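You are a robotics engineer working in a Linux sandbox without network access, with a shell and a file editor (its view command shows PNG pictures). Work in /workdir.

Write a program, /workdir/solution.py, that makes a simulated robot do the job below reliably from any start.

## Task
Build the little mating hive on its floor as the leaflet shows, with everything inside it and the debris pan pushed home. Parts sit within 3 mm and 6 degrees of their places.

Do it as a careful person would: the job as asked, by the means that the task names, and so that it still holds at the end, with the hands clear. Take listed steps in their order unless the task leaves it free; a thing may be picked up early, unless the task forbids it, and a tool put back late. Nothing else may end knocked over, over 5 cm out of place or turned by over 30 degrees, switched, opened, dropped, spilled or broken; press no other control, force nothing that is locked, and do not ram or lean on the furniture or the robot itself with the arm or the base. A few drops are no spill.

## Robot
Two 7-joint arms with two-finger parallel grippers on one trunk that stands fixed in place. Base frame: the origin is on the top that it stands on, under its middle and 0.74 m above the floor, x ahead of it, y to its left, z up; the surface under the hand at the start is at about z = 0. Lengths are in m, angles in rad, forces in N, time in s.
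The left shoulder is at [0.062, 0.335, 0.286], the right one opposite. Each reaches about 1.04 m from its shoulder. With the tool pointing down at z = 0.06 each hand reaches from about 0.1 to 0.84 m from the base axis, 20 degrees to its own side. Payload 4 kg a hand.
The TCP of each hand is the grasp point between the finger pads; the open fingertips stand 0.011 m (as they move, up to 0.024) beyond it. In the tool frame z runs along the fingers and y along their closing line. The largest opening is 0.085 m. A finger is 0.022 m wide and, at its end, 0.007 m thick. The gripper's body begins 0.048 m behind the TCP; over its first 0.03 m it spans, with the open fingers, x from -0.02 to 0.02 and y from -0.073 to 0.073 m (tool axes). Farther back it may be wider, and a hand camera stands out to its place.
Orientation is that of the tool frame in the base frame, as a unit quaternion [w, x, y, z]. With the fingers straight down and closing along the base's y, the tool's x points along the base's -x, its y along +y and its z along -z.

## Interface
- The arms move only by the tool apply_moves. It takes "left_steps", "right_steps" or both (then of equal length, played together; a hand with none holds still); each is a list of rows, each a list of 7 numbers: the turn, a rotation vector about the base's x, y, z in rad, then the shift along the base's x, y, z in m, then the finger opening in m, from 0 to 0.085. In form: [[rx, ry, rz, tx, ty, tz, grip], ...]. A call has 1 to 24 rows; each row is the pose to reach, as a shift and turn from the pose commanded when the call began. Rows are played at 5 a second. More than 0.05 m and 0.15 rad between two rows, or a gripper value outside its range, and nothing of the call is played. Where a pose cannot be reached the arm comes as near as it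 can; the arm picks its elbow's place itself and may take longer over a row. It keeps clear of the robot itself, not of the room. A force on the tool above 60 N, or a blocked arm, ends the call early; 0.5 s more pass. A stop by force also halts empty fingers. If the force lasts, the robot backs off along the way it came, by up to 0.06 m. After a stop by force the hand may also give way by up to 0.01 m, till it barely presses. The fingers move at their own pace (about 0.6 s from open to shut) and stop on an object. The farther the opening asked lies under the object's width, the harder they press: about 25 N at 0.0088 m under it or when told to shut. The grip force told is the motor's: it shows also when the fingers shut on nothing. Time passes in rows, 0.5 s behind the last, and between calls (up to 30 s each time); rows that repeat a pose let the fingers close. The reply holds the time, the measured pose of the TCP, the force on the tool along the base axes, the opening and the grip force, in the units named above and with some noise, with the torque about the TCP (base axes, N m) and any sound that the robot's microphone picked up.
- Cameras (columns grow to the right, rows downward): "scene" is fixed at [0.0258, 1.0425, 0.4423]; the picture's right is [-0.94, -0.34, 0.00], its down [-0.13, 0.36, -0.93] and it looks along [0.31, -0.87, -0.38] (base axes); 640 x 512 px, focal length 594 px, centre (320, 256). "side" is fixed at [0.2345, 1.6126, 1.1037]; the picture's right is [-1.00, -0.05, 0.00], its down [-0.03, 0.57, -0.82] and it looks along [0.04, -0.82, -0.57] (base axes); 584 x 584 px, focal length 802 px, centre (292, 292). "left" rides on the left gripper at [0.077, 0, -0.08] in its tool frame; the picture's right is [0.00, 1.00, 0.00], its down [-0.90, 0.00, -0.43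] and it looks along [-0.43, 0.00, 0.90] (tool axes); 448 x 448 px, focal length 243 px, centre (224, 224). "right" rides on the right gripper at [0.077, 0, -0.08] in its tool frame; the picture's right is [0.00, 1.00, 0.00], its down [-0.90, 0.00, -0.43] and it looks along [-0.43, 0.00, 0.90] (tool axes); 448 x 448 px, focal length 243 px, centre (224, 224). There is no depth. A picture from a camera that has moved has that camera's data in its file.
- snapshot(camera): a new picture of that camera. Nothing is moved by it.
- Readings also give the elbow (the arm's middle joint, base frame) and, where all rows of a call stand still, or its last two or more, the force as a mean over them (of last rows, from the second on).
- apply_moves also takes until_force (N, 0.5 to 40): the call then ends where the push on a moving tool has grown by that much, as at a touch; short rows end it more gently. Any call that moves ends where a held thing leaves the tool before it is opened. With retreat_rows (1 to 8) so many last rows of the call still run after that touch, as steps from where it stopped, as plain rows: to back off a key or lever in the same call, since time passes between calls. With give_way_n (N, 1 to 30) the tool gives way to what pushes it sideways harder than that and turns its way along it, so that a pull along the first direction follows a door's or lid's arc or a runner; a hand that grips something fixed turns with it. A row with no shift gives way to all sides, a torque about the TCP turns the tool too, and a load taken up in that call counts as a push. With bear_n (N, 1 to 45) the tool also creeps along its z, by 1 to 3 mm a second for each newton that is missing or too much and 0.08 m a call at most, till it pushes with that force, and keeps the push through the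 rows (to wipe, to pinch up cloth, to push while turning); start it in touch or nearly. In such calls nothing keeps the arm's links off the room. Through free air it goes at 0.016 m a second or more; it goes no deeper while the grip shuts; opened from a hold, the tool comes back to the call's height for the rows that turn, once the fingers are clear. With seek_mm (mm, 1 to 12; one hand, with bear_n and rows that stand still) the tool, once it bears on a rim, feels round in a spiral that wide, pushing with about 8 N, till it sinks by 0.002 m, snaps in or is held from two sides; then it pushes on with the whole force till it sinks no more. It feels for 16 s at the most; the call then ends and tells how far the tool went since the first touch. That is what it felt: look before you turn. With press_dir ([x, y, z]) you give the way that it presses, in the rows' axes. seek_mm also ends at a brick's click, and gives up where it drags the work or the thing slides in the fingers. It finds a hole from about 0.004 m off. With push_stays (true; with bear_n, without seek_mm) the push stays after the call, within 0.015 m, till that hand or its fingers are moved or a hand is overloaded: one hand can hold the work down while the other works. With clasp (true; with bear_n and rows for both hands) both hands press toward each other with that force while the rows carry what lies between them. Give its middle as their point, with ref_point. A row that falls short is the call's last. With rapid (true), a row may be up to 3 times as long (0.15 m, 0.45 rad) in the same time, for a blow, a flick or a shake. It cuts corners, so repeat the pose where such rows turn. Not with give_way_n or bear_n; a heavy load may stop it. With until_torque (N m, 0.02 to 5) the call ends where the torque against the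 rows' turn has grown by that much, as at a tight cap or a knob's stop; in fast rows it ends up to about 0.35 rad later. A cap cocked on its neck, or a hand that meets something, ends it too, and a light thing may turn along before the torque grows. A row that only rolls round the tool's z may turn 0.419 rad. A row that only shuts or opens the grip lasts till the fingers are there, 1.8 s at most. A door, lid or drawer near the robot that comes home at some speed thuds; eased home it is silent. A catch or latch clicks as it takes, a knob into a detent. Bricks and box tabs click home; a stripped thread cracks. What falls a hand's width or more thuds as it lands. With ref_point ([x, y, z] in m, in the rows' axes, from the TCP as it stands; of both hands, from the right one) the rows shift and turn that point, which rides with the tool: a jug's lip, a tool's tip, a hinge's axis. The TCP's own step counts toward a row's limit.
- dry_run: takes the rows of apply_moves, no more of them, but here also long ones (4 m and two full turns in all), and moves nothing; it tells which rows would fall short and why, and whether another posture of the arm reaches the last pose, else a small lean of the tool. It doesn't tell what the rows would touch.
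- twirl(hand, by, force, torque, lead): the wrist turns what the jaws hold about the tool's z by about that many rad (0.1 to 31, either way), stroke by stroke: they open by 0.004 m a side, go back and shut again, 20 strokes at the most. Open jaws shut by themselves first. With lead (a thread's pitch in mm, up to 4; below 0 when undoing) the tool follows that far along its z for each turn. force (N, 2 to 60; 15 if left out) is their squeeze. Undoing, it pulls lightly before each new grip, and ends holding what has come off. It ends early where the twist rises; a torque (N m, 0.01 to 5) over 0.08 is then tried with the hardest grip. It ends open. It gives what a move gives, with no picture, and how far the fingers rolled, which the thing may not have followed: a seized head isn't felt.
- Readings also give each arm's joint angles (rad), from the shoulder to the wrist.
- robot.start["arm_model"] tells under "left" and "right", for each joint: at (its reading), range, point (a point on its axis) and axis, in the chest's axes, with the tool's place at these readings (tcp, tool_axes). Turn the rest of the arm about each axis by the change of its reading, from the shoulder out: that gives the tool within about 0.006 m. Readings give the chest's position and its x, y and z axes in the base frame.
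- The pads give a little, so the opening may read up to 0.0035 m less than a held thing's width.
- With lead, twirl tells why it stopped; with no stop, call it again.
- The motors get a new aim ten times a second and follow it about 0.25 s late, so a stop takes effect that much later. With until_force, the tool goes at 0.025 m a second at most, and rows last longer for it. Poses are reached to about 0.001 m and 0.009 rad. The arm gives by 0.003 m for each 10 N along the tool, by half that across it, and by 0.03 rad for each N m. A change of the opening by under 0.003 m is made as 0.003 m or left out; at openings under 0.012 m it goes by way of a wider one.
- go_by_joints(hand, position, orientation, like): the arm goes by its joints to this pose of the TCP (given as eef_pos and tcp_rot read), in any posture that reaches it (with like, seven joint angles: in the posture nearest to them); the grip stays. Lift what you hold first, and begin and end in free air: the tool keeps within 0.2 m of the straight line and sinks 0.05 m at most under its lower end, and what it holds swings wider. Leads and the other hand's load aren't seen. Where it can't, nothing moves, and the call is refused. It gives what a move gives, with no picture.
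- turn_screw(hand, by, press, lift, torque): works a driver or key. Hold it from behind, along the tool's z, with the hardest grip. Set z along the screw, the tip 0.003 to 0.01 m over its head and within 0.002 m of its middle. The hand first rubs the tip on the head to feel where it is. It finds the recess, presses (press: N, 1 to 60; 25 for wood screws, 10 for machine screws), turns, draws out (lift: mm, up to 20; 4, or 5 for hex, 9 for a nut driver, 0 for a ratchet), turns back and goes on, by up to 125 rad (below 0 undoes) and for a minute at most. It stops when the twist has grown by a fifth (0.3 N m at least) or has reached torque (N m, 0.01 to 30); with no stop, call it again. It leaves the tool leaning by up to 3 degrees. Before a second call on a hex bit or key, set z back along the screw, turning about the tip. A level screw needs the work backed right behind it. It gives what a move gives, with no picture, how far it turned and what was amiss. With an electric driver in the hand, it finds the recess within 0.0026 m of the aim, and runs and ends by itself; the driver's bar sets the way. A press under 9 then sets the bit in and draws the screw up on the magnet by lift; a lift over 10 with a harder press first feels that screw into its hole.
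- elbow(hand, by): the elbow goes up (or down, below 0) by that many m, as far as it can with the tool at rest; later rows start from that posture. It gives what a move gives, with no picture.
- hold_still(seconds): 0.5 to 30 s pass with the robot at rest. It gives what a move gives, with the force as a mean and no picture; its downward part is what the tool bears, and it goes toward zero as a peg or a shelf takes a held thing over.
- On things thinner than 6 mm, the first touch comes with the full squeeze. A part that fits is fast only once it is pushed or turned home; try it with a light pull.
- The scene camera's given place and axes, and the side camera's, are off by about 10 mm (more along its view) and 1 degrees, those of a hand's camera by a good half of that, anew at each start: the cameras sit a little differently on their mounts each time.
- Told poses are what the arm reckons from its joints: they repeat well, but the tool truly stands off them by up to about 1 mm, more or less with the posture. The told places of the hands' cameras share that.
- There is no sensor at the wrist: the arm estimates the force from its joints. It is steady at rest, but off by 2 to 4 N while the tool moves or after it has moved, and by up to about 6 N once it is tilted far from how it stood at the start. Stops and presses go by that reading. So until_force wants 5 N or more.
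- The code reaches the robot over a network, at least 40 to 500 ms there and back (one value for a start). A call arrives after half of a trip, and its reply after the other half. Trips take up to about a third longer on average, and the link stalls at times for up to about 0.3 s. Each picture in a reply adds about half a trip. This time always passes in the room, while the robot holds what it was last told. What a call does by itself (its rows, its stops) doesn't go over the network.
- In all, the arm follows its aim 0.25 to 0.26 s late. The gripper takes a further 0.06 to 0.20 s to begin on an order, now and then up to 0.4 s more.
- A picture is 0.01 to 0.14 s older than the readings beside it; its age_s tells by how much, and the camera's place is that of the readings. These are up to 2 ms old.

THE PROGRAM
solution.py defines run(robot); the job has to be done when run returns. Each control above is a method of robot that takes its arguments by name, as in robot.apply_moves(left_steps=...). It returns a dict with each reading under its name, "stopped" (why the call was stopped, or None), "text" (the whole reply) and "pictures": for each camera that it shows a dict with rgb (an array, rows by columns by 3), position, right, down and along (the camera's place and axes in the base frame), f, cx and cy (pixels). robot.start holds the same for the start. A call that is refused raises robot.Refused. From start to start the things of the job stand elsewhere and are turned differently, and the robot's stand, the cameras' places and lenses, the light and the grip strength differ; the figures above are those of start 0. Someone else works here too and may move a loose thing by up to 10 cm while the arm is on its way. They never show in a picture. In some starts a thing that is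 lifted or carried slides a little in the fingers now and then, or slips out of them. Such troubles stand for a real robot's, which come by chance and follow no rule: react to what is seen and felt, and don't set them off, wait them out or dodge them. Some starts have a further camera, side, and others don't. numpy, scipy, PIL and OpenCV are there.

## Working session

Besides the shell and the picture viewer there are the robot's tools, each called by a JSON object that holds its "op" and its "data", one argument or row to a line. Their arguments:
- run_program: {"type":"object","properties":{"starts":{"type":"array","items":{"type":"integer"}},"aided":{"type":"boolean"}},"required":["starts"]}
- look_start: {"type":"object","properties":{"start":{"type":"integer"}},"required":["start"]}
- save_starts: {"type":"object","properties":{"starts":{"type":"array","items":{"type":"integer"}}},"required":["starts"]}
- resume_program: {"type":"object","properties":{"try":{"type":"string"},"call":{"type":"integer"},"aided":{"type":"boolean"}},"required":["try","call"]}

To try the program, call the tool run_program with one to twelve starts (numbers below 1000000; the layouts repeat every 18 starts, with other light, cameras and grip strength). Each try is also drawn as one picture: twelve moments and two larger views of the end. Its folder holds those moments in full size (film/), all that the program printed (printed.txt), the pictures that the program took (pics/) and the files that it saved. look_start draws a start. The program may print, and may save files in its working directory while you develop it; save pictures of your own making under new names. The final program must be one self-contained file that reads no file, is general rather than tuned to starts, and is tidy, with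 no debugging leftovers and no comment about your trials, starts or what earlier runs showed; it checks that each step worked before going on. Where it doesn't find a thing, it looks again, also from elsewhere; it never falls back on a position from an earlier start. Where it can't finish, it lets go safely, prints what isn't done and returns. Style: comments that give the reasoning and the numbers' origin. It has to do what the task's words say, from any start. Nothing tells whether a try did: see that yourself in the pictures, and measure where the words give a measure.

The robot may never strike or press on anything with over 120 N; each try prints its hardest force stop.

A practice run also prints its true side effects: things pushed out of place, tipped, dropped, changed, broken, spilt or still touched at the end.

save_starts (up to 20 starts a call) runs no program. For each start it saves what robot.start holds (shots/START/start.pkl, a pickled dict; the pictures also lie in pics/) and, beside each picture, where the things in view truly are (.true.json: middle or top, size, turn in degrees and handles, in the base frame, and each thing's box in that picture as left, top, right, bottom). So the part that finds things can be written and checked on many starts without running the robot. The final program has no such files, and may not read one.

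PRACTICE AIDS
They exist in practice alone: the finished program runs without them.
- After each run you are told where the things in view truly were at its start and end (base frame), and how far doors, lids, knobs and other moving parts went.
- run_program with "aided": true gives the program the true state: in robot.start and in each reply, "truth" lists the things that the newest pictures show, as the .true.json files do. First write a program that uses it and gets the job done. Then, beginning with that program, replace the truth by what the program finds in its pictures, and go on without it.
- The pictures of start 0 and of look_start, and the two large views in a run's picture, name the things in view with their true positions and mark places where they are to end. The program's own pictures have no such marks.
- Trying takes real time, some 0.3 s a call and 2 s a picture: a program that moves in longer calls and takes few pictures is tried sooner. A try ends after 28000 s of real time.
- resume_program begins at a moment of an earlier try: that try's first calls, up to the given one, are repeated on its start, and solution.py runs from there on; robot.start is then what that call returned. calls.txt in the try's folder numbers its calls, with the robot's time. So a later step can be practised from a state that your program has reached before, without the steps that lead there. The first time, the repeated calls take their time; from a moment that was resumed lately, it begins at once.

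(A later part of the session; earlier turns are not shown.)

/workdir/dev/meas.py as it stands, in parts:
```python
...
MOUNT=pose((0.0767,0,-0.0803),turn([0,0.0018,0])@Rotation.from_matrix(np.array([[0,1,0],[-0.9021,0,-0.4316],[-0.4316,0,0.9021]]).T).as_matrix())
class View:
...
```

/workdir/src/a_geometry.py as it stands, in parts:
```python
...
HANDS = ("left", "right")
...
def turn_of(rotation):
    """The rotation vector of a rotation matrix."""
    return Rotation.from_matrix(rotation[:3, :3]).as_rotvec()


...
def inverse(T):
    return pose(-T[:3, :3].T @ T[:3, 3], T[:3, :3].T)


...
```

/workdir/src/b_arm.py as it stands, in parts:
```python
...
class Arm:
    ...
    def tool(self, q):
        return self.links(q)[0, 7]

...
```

View /tmp/s.png

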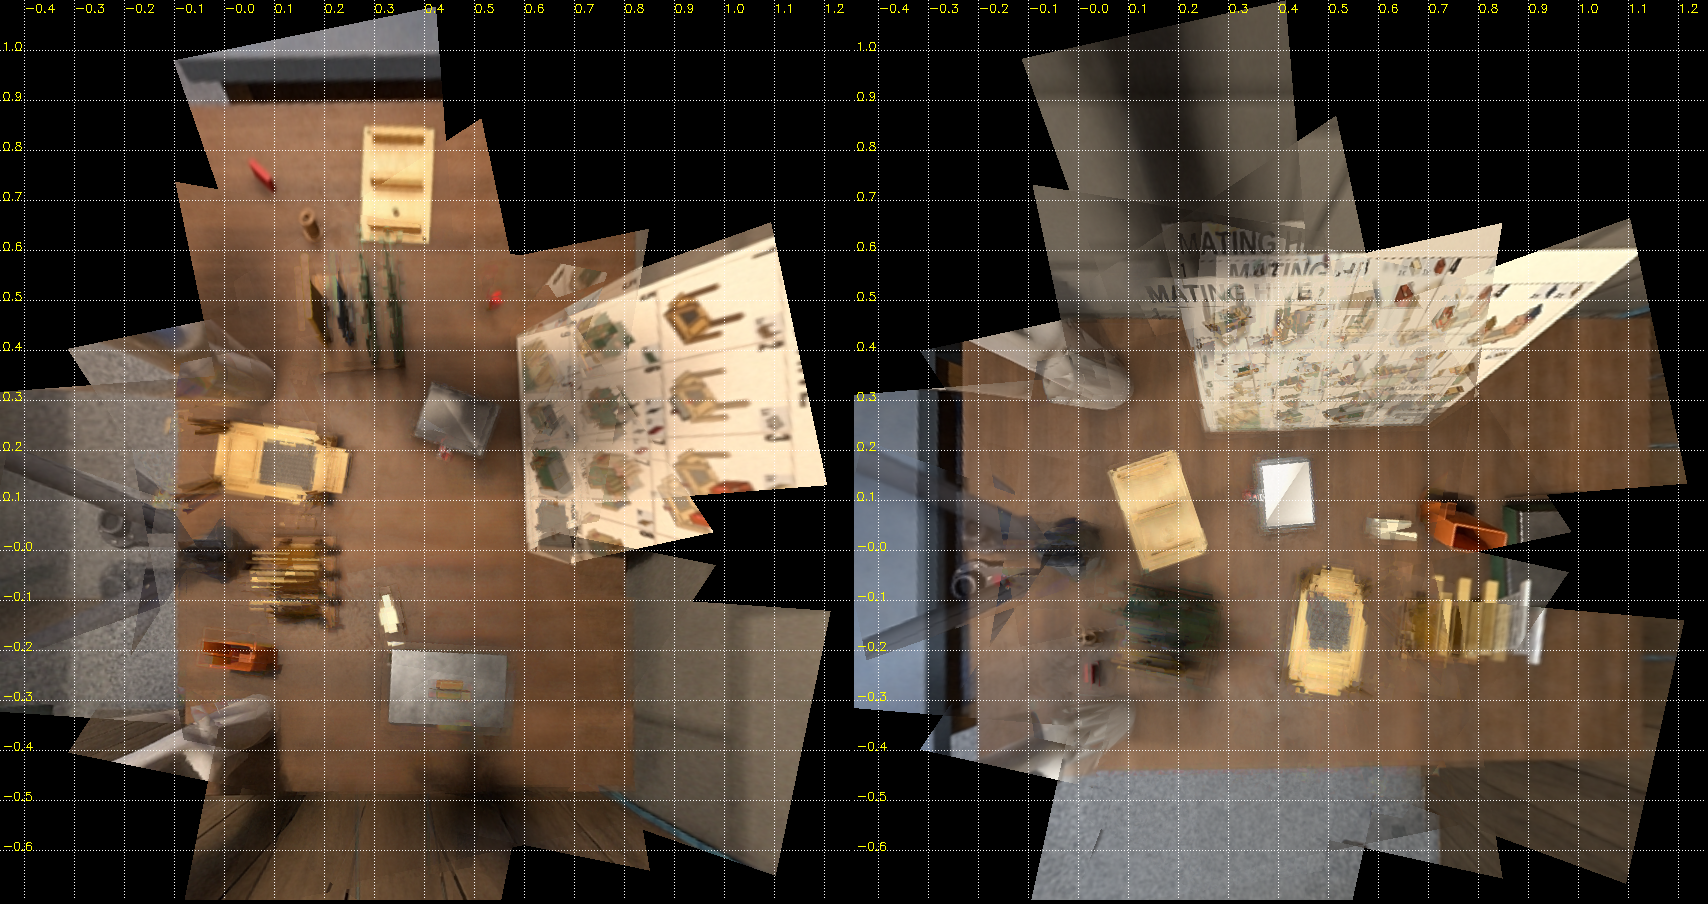

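```bash
cd /workdir; cat > /tmp/m3.py <<'E'
import sys; sys.path.insert(0,'/workdir/dev')
from meas import *
np.set_printoptions(precision=1,suppress=True,linewidth=200,floatmode='fixed')
for f in ['009_start21','009_start24','010_start6']:
    L=pickle.load(open(f'/workdir/runs/{f}/log.pkl','rb'))
    for h in HANDS:
        R=[]
        for l in L:
            if l['hand']!=h: continue
            v=View(l); E=v.told@inverse(MOUNT); R.append(np.r_[(E[:3,3]-v.tool[:3,3]),turn_of(E@inverse(v.tool))]*1000)
        print(f,h); print(np.array(R).T)
E
python3 /tmp/m3.py
```

```text
009_start21 left
[[ 0.0  0.2  0.6  0.4]
 [ 0.5  0.3  0.6  0.7]
 [ 0.4  0.7 -0.3 -0.0]
 [ 0.1 -0.2 -1.7 -1.8]
 [-2.4 -2.4 -1.4 -2.9]
 [ 0.6 10.8  0.9 -0.3]]
009_start21 right
[[ 1.3  1.5  1.6  1.7]
 [ 0.0  0.5  0.1 -0.0]
 [ 0.5  0.3 -0.0  0.2]
 [ 0.3 -0.6 -0.6  0.2]
 [-3.4 -1.2 -1.7 -3.0]
 [ 1.7  0.2  0.1  0.5]]
009_start24 left
[[-0.3  0.1  0.2 -0.2]
 [-0.5 -0.4 -0.5 -0.1]
 [-0.0 -0.3 -0.4 -0.1]
 [ 0.9  0.5 -0.7 -1.5]
 [-2.4 -0.1 -0.4 -0.7]
 [-0.2 -0.3 -2.1 -0.2]]
009_start24 right
[[-0.9 -0.8 -0.5 -0.9]
 [ 0.5  0.6  0.5  0.4]
 [ 0.2  0.0 -0.3  0.1]
 [-0.8  0.3  0.1  1.1]
 [-1.8 -1.2 -0.1 -0.1]
 [ 0.3 -0.7 -1.0 -1.6]]
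010_start6 left
[[-0.2 -0.6 -0.7 -0.6 -1.1 -0.9 -0.5 -0.5 -0.5 -0.2 -0.5]
 [ 0.1  0.2  0.5 -0.1  0.2  0.6  0.0  0.0 -0.2  0.1  0.2]
 [ 0.8  0.5  0.1 -0.2  0.6  0.2  0.1 -0.2 -0.1  0.4  0.1]
 [ 0.4 -0.7 -1.6  1.0 -0.2 -2.5 -0.5 -2.5 -2.5 -1.5 -1.9]
 [ 0.3  0.6  0.5  0.3  1.0 -0.2  1.1 -0.7  0.7 -0.4 -0.3]
 [-0.2 -0.7 -0.6 -1.2 -2.3  0.4 -0.6 -0.0 -1.2  0.6  0.2]]
010_start6 right
[[-0.0 -0.0  0.2  0.2  0.6  0.8  0.5  0.3]
 [ 1.2  1.4  1.2  1.4  1.5  1.4  1.1  1.2]
 [ 0.4  0.3  0.3  0.3  0.6  0.2  0.5  0.9]
 [-0.6 -0.5 -1.5 -1.1 -2.7 -0.2 -0.0 -1.6]
 [-0.2  1.2  0.7  0.8 -0.6  0.5  0.6 -1.3]
 [ 0.9 -1.3 -1.4 -0.3 -0.1 -0.7 -3.3  0.4]]
```

```bash
cd /workdir && ls -la . src dev runs && cat src/a_geometry.py src/b_arm.py
```

```text
.:
total 44
drwxr-xr-x  8 agent agent  4096 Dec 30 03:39 .
drwxr-xr-x 22 root  root   4096 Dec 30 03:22 ..
drwxr-xr-x  2 agent agent  4096 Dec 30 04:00 dev
drwxr-xr-x  2 agent agent  4096 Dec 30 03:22 pics
drwxr-xr-x 21 agent agent  4096 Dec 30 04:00 runs
drwxr-xr-x 20 agent agent  4096 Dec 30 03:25 shots
-rw-r--r--  1 agent agent 12129 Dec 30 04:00 solution.py
drwxr-xr-x  2 agent agent  4096 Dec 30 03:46 src
drwxr-xr-x  3 agent agent  4096 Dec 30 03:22 start0

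dev:
total 44
drwxr-xr-x 2 agent agent  4096 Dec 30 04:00 .
drwxr-xr-x 8 agent agent  4096 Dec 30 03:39 ..
-rw-r--r-- 1 agent agent  2265 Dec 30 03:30 base.py
-rw-r--r-- 1 agent agent  3217 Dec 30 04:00 exp.py
-rw-r--r-- 1 agent agent  1989 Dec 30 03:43 layouts.py
-rw-r--r-- 1 agent agent 10306 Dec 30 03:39 meas.py
-rw-r--r-- 1 agent agent  4104 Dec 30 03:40 models.py
-rw-r--r-- 1 agent agent   623 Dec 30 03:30 sheet.py

runs:
total 84
drwxr-xr-x 21 agent agent 4096 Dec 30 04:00 .
drwxr-xr-x  8 agent agent 4096 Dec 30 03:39 ..
drwxr-xr-x  4 agent agent 4096 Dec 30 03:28 002_start0
drwxr-xr-x  4 agent agent 4096 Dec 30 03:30 003_start0
drwxr-xr-x  4 agent agent 4096 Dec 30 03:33 004_start1
drwxr-xr-x  4 agent agent 4096 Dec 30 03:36 005_start0
drwxr-xr-x  4 agent agent 4096 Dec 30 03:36 005_start19
drwxr-xr-x  4 agent agent 4096 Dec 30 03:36 005_start9
drwxr-xr-x  4 agent agent 4096 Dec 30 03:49 006_start17
drwxr-xr-x  4 agent agent 4096 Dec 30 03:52 007_start17
drwxr-xr-x  4 agent agent 4096 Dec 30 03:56 008_start17
drwxr-xr-x  4 agent agent 4096 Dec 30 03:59 009_start18
drwxr-xr-x  4 agent agent 4096 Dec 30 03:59 009_start19
drwxr-xr-x  4 agent agent 4096 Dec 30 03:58 009_start20
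drwxr-xr-x  4 agent agent 4096 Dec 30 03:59 009_start21
drwxr-xr-x  4 agent agent 4096 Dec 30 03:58 009_start22
drwxr-xr-x  4 agent agent 4096 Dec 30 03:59 009_start23
drwxr-xr-x  4 agent agent 4096 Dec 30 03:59 009_start24
drwxr-xr-x  4 agent agent 4096 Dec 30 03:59 009_start25
drwxr-xr-x  4 agent agent 4096 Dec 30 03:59 009_start26
drwxr-xr-x  4 agent agent 4096 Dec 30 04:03 010_start6

src:
total 20
drwxr-xr-x 2 agent agent 4096 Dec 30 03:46 .
drwxr-xr-x 8 agent agent 4096 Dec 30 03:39 ..
-rw-r--r-- 1 agent agent 2059 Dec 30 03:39 a_geometry.py
-rw-r--r-- 1 agent agent 5146 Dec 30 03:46 b_arm.py
import itertools
import math

import cv2
import numpy as np
from scipy import ndimage
from scipy.spatial.transform import Rotation

# ----------------------------------------------------------------------------
# Poses.  A pose is a 4 x 4 matrix; lengths are in metres, angles in radians.
# ----------------------------------------------------------------------------
MM = 0.001
EX, EY, EZ = np.eye(3)
HANDS = ("left", "right")


def unit(v):
    v = np.asarray(v, float)
    return v / np.linalg.norm(v, axis=-1, keepdims=True)


def turn(vector):
    """The rotation matrix of a rotation vector."""
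    return cv2.Rodrigues(np.asarray(vector, float))[0]


def turn_of(rotation):
    """The rotation vector of a rotation matrix."""
    return Rotation.from_matrix(rotation[:3, :3]).as_rotvec()


def pose(place=(0, 0, 0), rotation=None):
    out = np.eye(4)
    out[:3, 3] = place
    if rotation is not None:
        out[:3, :3] = rotation
    return out


def flat(x, y, yaw=0.0, z=0.0):
    """The pose of an upright thing."""
    return pose((x, y, z), turn(EZ * yaw))


def inverse(T):
    return pose(-T[:3, :3].T @ T[:3, 3], T[:3, :3].T)


def carry(T, points):
    """The points of a thing that stands at T."""
    return points @ T[:3, :3].T + T[:3, 3]


def shifted(T, by):
    """T moved along the outer axes."""
    return pose(T[:3, 3] + by, T[:3, :3])


def nudge(step):
    """The small motion [turn, shift] as a pose."""
    return pose(step[3:], turn(step[:3]))


def yaw_of(T):
    return math.atan2(T[1, 0], T[0, 0])


def wrap(angle):
    return (angle + np.pi) % (2 * np.pi) - np.pi


def apart(A, B):
    """The distance and the angle between two poses."""
    cosine = (np.trace(A[:3, :3].T @ B[:3, :3]) - 1) / 2
    return np.linalg.norm(A[:3, 3] - B[:3, 3]), math.acos(min(1.0, max(-1.0, cosine)))


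def between(A, B, share):
    """The pose that lies this share of the straight way from A to B."""
    way = turn_of(B[:3, :3] @ A[:3, :3].T)
    return pose(A[:3, 3] + share * (B[:3, 3] - A[:3, 3]), turn(share * way) @ A[:3, :3])


# ----------------------------------------------------------------------------
# The arms.  All functions work on stacks of postures at once.
# ----------------------------------------------------------------------------
def spins(axis, angles):
    """Rotation matrices about one axis, by Rodrigues' formula."""
    K = np.cross(np.eye(3), axis)
    angles = np.asarray(angles, float)[..., None, None]
    return np.eye(3) + np.sin(angles) * K + (1 - np.cos(angles)) * (K @ K)


def euler_zyz(R, flipped):
    """The angles of Rz Ry Rz = R: the set with the small first turn, or the other."""
    angles = np.stack([np.arctan2(R[:, 1, 2], R[:, 0, 2]), np.arccos(np.clip(R[:, 2, 2], -1, 1)),
                       np.arctan2(R[:, 2, 1], -R[:, 2, 0])], 1)
    other = wrap(angles * [1, -1, 1] + [np.pi, 0, np.pi])
    return np.where(flipped(angles)[:, None], other, angles)


class Arm:
    """The kinematics of one arm, from the model that the robot tells."""

    def __init__(self, start, hand):
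        model = start["arm_model"][hand]
        chest = pose(start["chest position"], np.array(start["chest axes"]).T)
        points = carry(chest, np.array(model["point"]))
        axes = unit(np.array(model["axis"]) @ chest[:3, :3].T)
        tool = chest @ pose(model["tcp"], Rotation.from_matrix(np.array(model["tool_axes"]).T).as_matrix())
        # Turn every joint back to zero, where the arm stands straight up.
        for j in reversed(range(7)):
            R = turn(-model["at"][j] * axes[j])
            back = pose(points[j] - R @ points[j], R)
            points[j + 1:], axes[j + 1:], tool = carry(back, points[j + 1:]), axes[j + 1:] @ R.T, back @ tool
        self.points, self.axes, self.straight = points, axes, tool
        self.signs = np.sign(axes.sum(1))
        self.low, self.high = np.array(model["range"]).T
        self.shoulder = np.array([*points[0, :2], points[1, 2]])
        self.upper, self.fore, self.wrist = np.diff([*points[[1, 3, 5], 2], tool[2, 3]])

    def links(self, q):
        """The motions of the seven links from the straight arm, and the tool's pose."""
        q = np.atleast_2d(q)
        out = np.zeros((len(q), 8, 4, 4))
        out[..., 3, 3] = 1
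        for j in range(7):
            out[:, j, :3, :3] = R = spins(self.axes[j], q[:, j])
            out[:, j, :3, 3] = self.points[j] - R @ self.points[j]
            if j:
                out[:, j] = out[:, j - 1] @ out[:, j]
        out[:, 7] = out[:, 6] @ self.straight
        return out

    def tool(self, q):
        return self.links(q)[0, 7]

    def settle(self, q, goals, rounds=6):
        """The postures near q that reach the goals (damped Newton steps), and which do."""
        q = np.array(q, float)
        for step in range(rounds + 1):
            links = self.links(q)
            tools = links[:, 7]
            miss = np.c_[goals[:, :3, 3] - tools[:, :3, 3],
                         0.3 * Rotation.from_matrix(goals[:, :3, :3] @ tools[:, :3, :3].swapaxes(-1, -2)).as_rotvec()]
            size = np.linalg.norm(miss, axis=1)
            if step == rounds or size.max() < 1e-5:
                return q, size < 2e-4
            axes = np.einsum("njab,jb->nja", links[:, :7, :3, :3], self.axes)
            points = np.einsum("njab,jb->nja", links[:, :7, :3, :3], self.points) + links[:, :7, :3, 3]
            J = np.concatenate([np.cross(axes, tools[:, None, :3, 3] - points), 0.3 * axes], 2)
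            q += np.clip(J @ np.linalg.solve(J.swapaxes(-1, -2) @ J + 2e-5 * np.eye(6), miss[..., None]), -0.3, 0.3)[..., 0]

    def solve(self, goals, swivel, flip=False):
        """Postures for the goals with the elbow swung sideways from upright by swivel."""
        goals = np.asarray(goals).reshape(-1, 4, 4)
        swivel = np.broadcast_to(swivel, len(goals))[:, None]
        reach = goals[:, :3, 3] - self.wrist * goals[:, :3, 2] - self.shoulder
        span = np.linalg.norm(reach, axis=1, keepdims=True)
        cosine = (span ** 2 - self.upper ** 2 - self.fore ** 2) / (2 * self.upper * self.fore)
        bend = np.arccos(np.clip(cosine, -0.99, 0.9999))
        lift = np.arctan2(self.fore * np.sin(bend), self.upper + self.fore * np.cos(bend))
        along = reach / span
        side = unit(np.cross(EZ, along) + 1e-9)
        out = np.cos(swivel) * np.cross(along, side) + np.sin(swivel) * side
        upper, hinge = np.cos(lift) * along + np.sin(lift) * out, np.cross(out, along)
        R = np.stack([np.cross(hinge, upper), hinge, upper], 2)
        shoulder = euler_zyz(R, lambda a: abs(a[:, 2]) > np.pi / 2)
        rest = (R @ spins(EY, bend[:, 0])).swapaxes(-1, -2) @ goals[:, :3, :3] @ self.straight[:3, :3].T
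        wrist = euler_zyz(rest, lambda a: (abs(a[:, 0]) > np.pi / 2) != flip)
        q = np.c_[shoulder, bend, wrist] * self.signs
        good = (abs(cosine[:, 0]) < 1) & (self.slack(q) > -0.1)
        if good.any():
            q[good], good[good] = self.settle(q[good], goals[good])
        return q, good & (self.slack(q) > 0.02)

    def slack(self, q):
        """How far the nearest joint is from its stop."""
        return np.minimum(q - self.low, self.high - q).min(-1)
```

```bash
cd /workdir && cat dev/exp.py dev/meas.py dev/layouts.py dev/sheet.py
```

```text
import pickle,time
np.set_printoptions(precision=4,suppress=True,linewidth=200)
def quat(R):
    x,y,z,w=Rotation.from_matrix(R[:3,:3]).as_quat(); return [float(w),float(x),float(y),float(z)]
def unquat(q): return Rotation.from_quat([q[1],q[2],q[3],q[0]]).as_matrix()
DOWN=np.diag([-1.,1,-1])
MOUNT=pose((0.0767,0,-0.0803),turn([0,0.0018,0])@Rotation.from_matrix(np.array([[0,1,0],[-0.9021,0,-0.4316],[-0.4316,0,0.9021]]).T).as_matrix())
def down(x,y,z,yaw=0): return pose((x,y,z),turn(EZ*yaw)@DOWN)
def campose(eye,target,dn):
    z=unit(np.subtract(target,eye)); y=np.asarray(dn,float); y=unit(y-z*(y@z))
    return pose(eye,np.array([np.cross(y,z),y,z]).T)@inverse(MOUNT)
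class X:
    def __init__(s,r):
        s.r=r; s.last=r.start; s.arm={h:Arm(r.start,h) for h in HANDS}; s.log=[]; s.grip={h:0.085 for h in HANDS}
        s.cmd={h:s.T(h) for h in HANDS}
    def q(s,h): return np.array(s.last[h+'_joint angles'])
    def T(s,h): return pose(s.last[h+'_eef_pos'],unquat(s.last[h+'_tcp_rot']))
    def jq(s,h,q):
        T=s.arm[h].tool(q); t0=s.last['time_s']; q0=s.q(h)
        try: s.last=s.r.go_by_joints(hand=h,position=[float(v) for v in T[:3,3]],orientation=quat(T),like=[float(v) for v in q])
        except s.r.Refused as e: print('REFUSED',h,q0,q,e); return False
        s.cmd[h]=T
        return True
    def j(s,h,T,sw=None):
        sws=np.linspace(-.9,.9,13) if sw is None else np.array([sw])
        Q,ok=s.arm[h].solve(np.repeat(T[None],len(sws),0),sws)
        if not ok.any(): print('no ik',h,T[:3,3]); return False
        c=abs(sws)+10*~ok+3*np.maximum(0,0.3-s.arm[h].slack(Q))+0.1*abs(Q-s.q(h)).max(1)
        return s.jq(h,Q[c.argmin()])
    def go(s,h,T,grip=None,step=0.04,hold=0,**kw):
        if grip is not None: s.grip[h]=grip
        A=s.cmd[h]; dp=T[:3,3]-A[:3,3]; rv=turn_of(T[:3,:3]@A[:3,:3].T)
        n=int(max(1,np.ceil(np.linalg.norm(dp)/step),np.ceil(np.linalg.norm(rv)/0.14)))
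        rows=[[float(v) for v in [*(rv*i/n),*(dp*i/n),s.grip[h]]] for i in list(range(1,n+1))+[n]*hold]
        s.last=s.r.apply_moves(**{h+'_steps':rows},**kw); s.cmd[h]=T
        if s.last['stopped']: print('STOP',s.last['stopped'],'|',s.last['text'][:300]); s.cmd[h]=s.T(h)
    def snap(s,h,tag=''):
        r=s.r.snapshot(camera=h); pic=r['pictures'][h]; T=s.T(h)
        s.log.append(dict(tag=tag,hand=h,pic=pic,pose=(T[:3,3],T[:3,:3]),truth=r.get('truth'),last={k:v for k,v in s.last.items() if k not in('pictures','truth','arm_model')}))
    def save(s): pickle.dump(s.log,open('log.pkl','wb'))
def look(x,h,target,az,el,dist,tag):
    a,e=np.radians([az,el]); d=np.array([np.cos(a)*np.cos(e),np.sin(a)*np.cos(e),np.sin(e)]); eye=np.array(target)+d*dist
    up=unit(EZ-d*d[2]); side=np.cross(d,up); best=None
    for roll in np.radians(np.arange(0,360,30)):
        T=campose(eye,target,up*np.cos(roll)+side*np.sin(roll)); sws=np.linspace(-.45,.45,5)
        Q,ok=x.arm[h].solve(np.repeat(T[None],5,0),sws)
        c=abs(sws)+100*~ok+3*np.maximum(0,0.3-x.arm[h].slack(Q))+0.3*abs(Q-x.q(h)).max(1)+2*(T[2,2]+1)+50*max(0,0.15-T[2,3])
        if best is None or c.min()<best[0]: best=c.min(),Q[c.argmin()]
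    if best[0]>50: print('no view',tag); return
    if x.jq(h,best[1]): x.snap(h,tag)
"""offline measuring: parametric boxes + camera mounts + poses by edge fit"""
import sys,pickle,numpy as np,cv2
sys.path.insert(0,'/workdir/src'); sys.path.insert(0,'/workdir/dev')
from a_geometry import *
from base import quat2R
np.set_printoptions(precision=4,suppress=True,linewidth=200)
MOUNT=pose((0.0767,0,-0.0803),turn([0,0.0018,0])@Rotation.from_matrix(np.array([[0,1,0],[-0.9021,0,-0.4316],[-0.4316,0,0.9021]]).T).as_matrix())
class View:
    def __init__(s,l,key=''):
        c=l['pic']; s.rgb=c['rgb']; s.f=c['f']; s.hand=key+l['hand']; s.tag=l['tag']
        s.told=pose(c['position'],Rotation.from_matrix(np.array([c['right'],c['down'],c['along']]).T).as_matrix())
        s.tool=pose(*l['pose']); s.T=s.told.copy(); s.c=223.5; s.truth=l.get('truth')
        g=cv2.GaussianBlur(s.rgb.astype(np.float32),(0,0),0.6)
        s.gx=cv2.Scharr(g,-1,1,0)/32; s.gy=cv2.Scharr(g,-1,0,1)/32
        s.lum=cv2.GaussianBlur(g.mean(2),(0,0),1.5)
    def proj(s,X):
        Y=carry(inverse(s.T),X); z=np.maximum(Y[:,2:],1e-3); return Y[:,:2]/z*s.f+s.c, Y[:,2]
def edges(boxes,cyl,step=0.002):
    """returns idx(kind,prim), frac, tangent"""
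    B=np.array(boxes,float).reshape(-1,3,2); out=[]
    def inside(P):
        r=((P[:,None,:]>B[None,:,:,0])&(P[:,None,:]<B[None,:,:,1])).all(2).any(1) if len(B) else np.zeros(len(P),bool)
        for cx,cy,rad,z0,z1 in cyl:
            if rad>0: r|=(np.hypot(P[:,0]-cx,P[:,1]-cy)<rad)&(P[:,2]>z0)&(P[:,2]<z1)
        return r
    for i,b in enumerate(B):
        for a in range(3):
            u,v=[k for k in range(3) if k!=a]; Ln=b[a,1]-b[a,0]
            if Ln<0.0025: continue
            n=max(1,int(Ln/step)); t=(np.arange(n)+.5)/n
            for fu in(0,1):
                for fv in (0,1):
                    fr=np.zeros((n,3)); fr[:,a]=t; fr[:,u]=fu; fr[:,v]=fv
                    P=b[:,0]+fr*(b[:,1]-b[:,0]); cnt=0
                    for su in(-1,1):
                        for sv in(-1,1):
                            e=np.zeros(3); e[u]=su*1e-4; e[v]=sv*1e-4; cnt=cnt+inside(P+e)
                    ok=(cnt==1)|(cnt==3)
                    if b[2,1]-b[2,0]==0: ok[:]=True
                    for f_ in fr[ok]: out.append([0,i,*f_,*np.eye(3)[a]])
    for i,(cx,cy,r,z0,z1) in enumerate(cyl):
        n=max(12,int(2*np.pi*abs(r)/step*1.5))
        for a in np.arange(n)*2*np.pi/n:
            for fz in ((0,1) if r>0 else (1,)): out.append([1,i,np.cos(a),np.sin(a),fz,-np.sin(a),np.cos(a),0])
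    return np.array(out)
def sil(cyl,eye,step=0.002):
    out=[]
    for i,(cx,cy,r,z0,z1) in enumerate(cyl):
        d=np.hypot(eye[0]-cx,eye[1]-cy)
        if r<=0 or d<r*1.5: continue
        a0=np.arctan2(eye[1]-cy,eye[0]-cx); n=max(1,int((z1-z0)/step))
        for sg in(-1,1):
            a=a0+sg*np.arccos(r/d)
            for t in (np.arange(n)+.5)/n: out.append([1,i,np.cos(a),np.sin(a),t,0,0,1])
    return np.array(out).reshape(-1,8)
def points(E,boxes,cyl):
    P=np.zeros((len(E),3)); k=E[:,0]==0; i=E[:,1].astype(int)
    if k.any():
        B=np.array(boxes,float).reshape(-1,3,2)[i[k]]; P[k]=B[:,:,0]+E[k,2:5]*(B[:,:,1]-B[:,:,0])
    k=~k
    if k.any():
        C=np.array(cyl,float)[i[k]]; P[k,:2]=C[:,:2]+E[k,2:4]*abs(C[:,2:3]); P[k,2]=C[:,3]+E[k,4]*(C[:,4]-C[:,3])
    return P
def hidden(eye,X,T,boxes,cyl):
    Ti=inverse(T); e=carry(Ti,eye[None])[0]; P=carry(Ti,X); D=P-e; h=np.zeros(len(X),bool)
    Ln=np.linalg.norm(D,axis=1); D=np.where(abs(D)<1e-9,1e-9,D)
    for b in np.array(boxes,float).reshape(-1,3,2):
        if b[2,1]==b[2,0]: continue
        t0=(b[:,0]+1e-4-e)/D; t1=(b[:,1]-1e-4-e)/D
        a=np.minimum(t0,t1).max(1); c=np.maximum(t0,t1).min(1)
        h|=(a<c)&(c>0)&(a<1)
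    for cx,cy,r,z0,z1 in cyl:
        if r<=0: continue
        o=e[:2]-[cx,cy]; A=(D[:,:2]**2).sum(1); Bq=D[:,:2]@o; disc=Bq**2-A*(o@o-(r-2e-4)**2); s=np.sqrt(np.maximum(disc,0))
        t0=(z0+1e-4-e[2])/D[:,2]; t1=(z1-1e-4-e[2])/D[:,2]
        a=np.maximum((-Bq-s)/A,np.minimum(t0,t1)); c=np.minimum((-Bq+s)/A,np.maximum(t0,t1))
        h|=(disc>0)&(a<c)&(c>0)&(a<1)
    return h
def fingermask(views):
    ims=np.array([v.rgb.max(2) for v in views]); m=(np.percentile(ims,40,axis=0)<45)|(np.std(ims.astype(float),0)<0); m[:250]=0
    m=cv2.morphologyEx(m.astype(np.uint8),cv2.MORPH_CLOSE,np.ones((15,15)))
    return cv2.dilate(m,np.ones((13,13)))>0
def search(v,uv,n,R):
    t=np.arange(-R-1,R+1.01,0.5); mx=(uv[:,:1]+n[:,:1]*t).astype(np.float32); my=(uv[:,1:]+n[:,1:]*t).astype(np.float32)
    gx=cv2.remap(v.gx,mx,my,cv2.INTER_CUBIC); gy=cv2.remap(v.gy,mx,my,cv2.INTER_CUBIC); lum=cv2.remap(v.lum,mx,my,cv2.INTER_LINEAR)
    d=np.sqrt(((gx*n[:,None,:1]+gy*n[:,None,1:])**2).mean(2)); c=np.sqrt(((gy*n[:,None,:1]-gx*n[:,None,1:])**2).mean(2))
    st=(d-1.5*c)/(0.03*lum+1.5)
    pk=(d[:,1:-1]>=d[:,:-2])&(d[:,1:-1]>d[:,2:])&(st[:,1:-1]>0.7)
    w=np.where(pk,np.minimum(st[:,1:-1],4)**.5*np.exp(-.5*(t[1:-1]/(R*.6))**2),0); j=w.argmax(1)+1; i=np.arange(len(uv))
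    den=d[i,j-1]-2*d[i,j]+d[i,j+1]; off=t[j]+0.25*(d[i,j-1]-d[i,j+1])/np.minimum(den,-1e-6)
    return off,w.max(1)>0,np.minimum(st[i,j],4)/4
class Obj:
    def __init__(s,name,fn,T,dof=(2,3,4)): s.name=name; s.fn=fn; s.T=T; s.dof=list(dof)
def visible(v,o,objs,D,mask,maxd=0.4):
    b,c=o.fn(D); eye=v.T[:3,3]
    if np.linalg.norm(eye-o.T[:3,3])>maxd: return None
    E=np.vstack([o.E,sil(c,carry(inverse(o.T),eye[None])[0])]); X=carry(o.T,points(E,b,c)); uv,z=v.proj(X)
    ok=(z>0.05)&(uv>4).all(1)&(uv<443).all(1); E,X,uv=E[ok],X[ok],uv[ok]
    ok=~mask[uv[:,1].astype(int),uv[:,0].astype(int)]; E,X,uv=E[ok],X[ok],uv[ok]
    if len(E)<5: return None
    for p in objs:
        if p.key==o.key and len(X): ok=~hidden(eye,X,p.T,*p.fn(D)); E,X,uv=E[ok],X[ok],uv[ok]
    if len(E)<5: return None
    t=v.proj(X+E[:,5:]@o.T[:3,:3].T*1e-3)[0]-uv; ln=np.linalg.norm(t,axis=1); ok=ln>0.15
    n=np.c_[-t[:,1],t[:,0]]/ln[:,None]
    return E[ok],X[ok],uv[ok],n[ok]
def fit(views,objs,D,free,mounts,masks,Rs,viewprior=(0.0015,0.0005),verbose=True,fitf=False):
    hands=sorted(mounts)
    for R in Rs:
        for o in objs: o.E=edges(*o.fn(D))
        io={}; k=0
        for o in objs: io[id(o)]=k; k+=len(o.dof)
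        ih={h:k+6*i for i,h in enumerate(hands)}; k+=6*len(hands); iv=k; k+=6*len(views); idm=k; k+=len(free); kf=k; k+=1
        H=np.zeros((k,k)); g=np.zeros(k); res=[]
        for vi,v in enumerate(views):
            if not hasattr(v,'d'): v.d=np.zeros(6)
            v.T=v.told@nudge(mounts[v.hand]+v.d)
            for o in objs:
                if o.key!=v.key: continue
                r=visible(v,o,objs,D,masks[v.hand])
                if r is None: continue
                E,X,uv,n=r
                if len(E)<5: continue
                off,ok,w=search(v,uv,n,R); E,X,n,off,w=E[ok],X[ok],n[ok],off[ok],w[ok]
                if len(E)<5: continue
                w=w/(1+(off/(R*.3))**2)*0.1
                Y=carry(inverse(v.T),X); dY=np.c_[n,-(n*Y[:,:2]).sum(1)/Y[:,2]]*v.f/Y[:,2:]
                Jc=-np.c_[np.cross(Y,dY),dY]; dP=dY@v.T[:3,:3].T@o.T[:3,:3]; P=carry(inverse(o.T),X)
                Jo=np.c_[np.cross(P,dP),dP][:,o.dof]; Jd=np.zeros((len(E),len(free)))
                for j,nm in enumerate(free):
                    if nm.split('_')[0]!=o.name: continue
                    D2=dict(D); D2[nm]+=0.01; Jd[:,j]=((points(E,*o.fn(D2))-P)*dP).sum(1)*100
                J=np.c_[Jo,Jc,Jc,Jd,(n*Y[:,:2]).sum(1)/Y[:,2]*fitf]; idx=np.r_[io[id(o)]+np.arange(len(o.dof)),ih[v.hand]+np.arange(6),iv+6*vi+np.arange(6),idm+np.arange(len(free)),kf]
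                H[np.ix_(idx,idx)]+=(J.T*w)@J; g[idx]+=(J.T*w)@off; res.append(off)
            pw=1/np.repeat(viewprior,3)**2*0.1; ii=iv+6*vi+np.arange(6); H[ii,ii]+=pw; g[ii]-=pw*v.d
        dg=np.full(k,1e2); dg[idm:]=0.3; H+=np.diag(dg); x=np.linalg.solve(H,g)
        for o in objs:
            st=np.zeros(6); st[o.dof]=x[io[id(o)]:io[id(o)]+len(o.dof)]; o.T=o.T@nudge(st)
        for h in hands: mounts[h]=mounts[h]+x[ih[h]:ih[h]+6]
        for vi,v in enumerate(views): v.d=v.d+x[iv+6*vi:iv+6*vi+6]; v.T=v.told@nudge(mounts[v.hand]+v.d); v.f+=x[kf]
        for j,nm in enumerate(free): D[nm]+=x[idm+j]
        res=np.concatenate(res)
        if verbose: print(R,len(res),'mad %.3f'%np.median(abs(res)),'f',views[0].f,{h:(m*1000).round(1).tolist() for h,m in mounts.items()})
def overlay(v,objs,D,mask,box=None,sc=4):
    im=cv2.resize(v.rgb,None,fx=sc,fy=sc,interpolation=cv2.INTER_CUBIC); im=(255*(im/255.)**0.75).astype(np.uint8)
    for o in objs:
        if o.key!=v.key: continue
        o.E=edges(*o.fn(D)); r=visible(v,o,objs,D,mask,0.6)
        if r is None: continue
        for p in r[2]: cv2.circle(im,tuple(int(round(x)) for x in (p+.5)*sc-.5),1,(0,255,255),-1)
    if box: im=im[box[1]*sc:box[3]*sc,box[0]*sc:box[2]*sc]
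    return im
def ortho(v,T,xr,yr,res=0.0001,grid=0.005,plane='xy',at=0):
    xs=np.arange(xr[0],xr[1],res); ys=np.arange(yr[1],yr[0],-res); A,B=np.meshgrid(xs,ys); P=np.full(A.shape+(3,),float(at))
    P[...,'xyz'.index(plane[0])]=A; P[...,'xyz'.index(plane[1])]=B
    uv,z=v.proj(carry(T,P.reshape(-1,3))); uv=uv.reshape(A.shape+(2,)).astype(np.float32)
    im=cv2.remap(v.rgb,uv[...,0],uv[...,1],cv2.INTER_CUBIC); im=(255*(im/max(100,im.max()))**0.7).astype(np.uint8); o=im.copy()
    for x in np.arange(np.ceil(xr[0]/grid),xr[1]/grid)*grid:
        u=int(round((x-xr[0])/res)); cv2.line(o,(u,0),(u,9999),(0,255,255),1)
        if round(x/grid)%2==0: cv2.putText(im,'%g'%round(x*1000),(u+1,12),0,0.4,(255,255,255)); cv2.putText(o,'%g'%round(x*1000),(u+1,12),0,0.4,(255,255,255))
    for y in np.arange(np.ceil(yr[0]/grid),yr[1]/grid)*grid:
        u=int(round((yr[1]-y)/res)); cv2.line(o,(0,u),(9999,u),(0,255,255),1)
        if round(y/grid)%2==0: cv2.putText(im,'%g'%round(y*1000),(1,u-1),0,0.4,(255,255,255)); cv2.putText(o,'%g'%round(y*1000),(1,u-1),0,0.4,(255,255,255))
    return cv2.addWeighted(im,0.75,o,0.25,0)
def save(ims,cols=2,name='/tmp/s.png'):
    h=max(i.shape[0] for i in ims); w=max(i.shape[1] for i in ims); rows=(len(ims)+cols-1)//cols
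    W=np.zeros((rows*(h+4),cols*(w+4),3),np.uint8)
    for k,i in enumerate(ims): y,x=(k//cols)*(h+4),(k%cols)*(w+4); W[y:y+i.shape[0],x:x+i.shape[1]]=i
    cv2.imwrite(name,W[...,::-1])
def mm(boxes,cyl=()): return np.array(boxes,float).reshape(-1,6)*1e-3,np.array(cyl,float).reshape(-1,5)*1e-3
import json,numpy as np,cv2
def things(S):
    out=[]
    for c in ['scene','side','left','right']:
        try: t=json.load(open(f'/workdir/shots/{S}/pics/000_{c}.true.json'))['things']
        except: continue
        for x in t:
            if not any(x['name']==y['name'] and np.linalg.norm(np.subtract(x['centre'],y['centre']))<0.01 for y in out): out.append(x)
    return out
if __name__=='__main__':
    import sys
    Ss=eval(sys.argv[1]); sc=330; W=int(1.45*sc); H=int(1.9*sc)
    ims=[]
    col={'hive floor':(220,180,80),'debris pan':(170,170,170),'notched side wall':(0,200,0),'entrance wall':(255,255,0),'end wall':(60,100,255),'wax frame':(255,220,160),'queen excluder':(255,255,255),'feeder':(255,120,0),'bee candy':(255,240,200),'crown board':(200,140,60),'queen cell':(255,0,255),'entrance block':(255,0,0),'hive roof':(0,160,160)}
    for S in Ss:
        im=np.zeros((H,W,3),np.uint8)+30
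        P=lambda x,y:(int((x+0.3)*sc),int((0.95-y)*sc))
        for y in(.33,-.33):
            cv2.circle(im,P(.06,y),int(.046*sc),(255,255,255),1); cv2.circle(im,P(.06,y),int(.73*sc),(70,70,70),1); cv2.circle(im,P(.06,y),int(.22*sc),(70,70,70),1)
        cv2.circle(im,P(0,0),int(.045*sc),(255,255,255),1)
        for t in things(S):
            a=np.radians(t['yaw']); R=np.array([[np.cos(a),-np.sin(a)],[np.sin(a),np.cos(a)]]); c=np.array(t['centre'][:2]); s=np.array(t['size'][:2])/2
            pts=np.array([P(*(c+R@(s*k))) for k in [(1,1),(1,-1),(-1,-1),(-1,1)]])
            cv2.polylines(im,[pts],True,col[t['name']],1)
            if t['name'] in('hive floor','debris pan'): cv2.arrowedLine(im,P(*c),P(*(c+R@[0,-0.17 if t['name']=='hive floor' else -.09])),col[t['name']],1)
            if t['name'] in('hive floor',): cv2.circle(im,P(*(c+R@[-.1,0])),4,(255,0,0),-1)
        cv2.putText(im,str(S),(5,25),0,0.8,(255,255,255))
        ims.append(im)
    n=3; rows=[np.hstack(ims[i:i+n]) for i in range(0,len(ims),n)]
    cv2.imwrite('/tmp/s.png',np.vstack(rows)[...,::-1])
import pickle,sys
from PIL import Image, ImageDraw
def sheet(L,idx,out,cols=2,sz=896):
    rows=(len(idx)+cols-1)//cols
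    W=Image.new('RGB',(sz*cols,sz*rows))
    for k,i in enumerate(idx):
        im=Image.fromarray(L[i]['pic']['rgb']).resize((sz,sz),Image.LANCZOS)
        ImageDraw.Draw(im).text((5,5),f"{i} {L[i]['tag']}",fill=(255,255,0))
        W.paste(im,(sz*(k%cols),sz*(k//cols)))
    W.save(out)
if __name__=='__main__':
    L=pickle.load(open(sys.argv[1],'rb')); idx=eval(sys.argv[2])
    sheet(L,list(idx),'/tmp/s.png',int(sys.argv[3]) if len(sys.argv)>3 else 2,int(sys.argv[4]) if len(sys.argv)>4 else 896)
```

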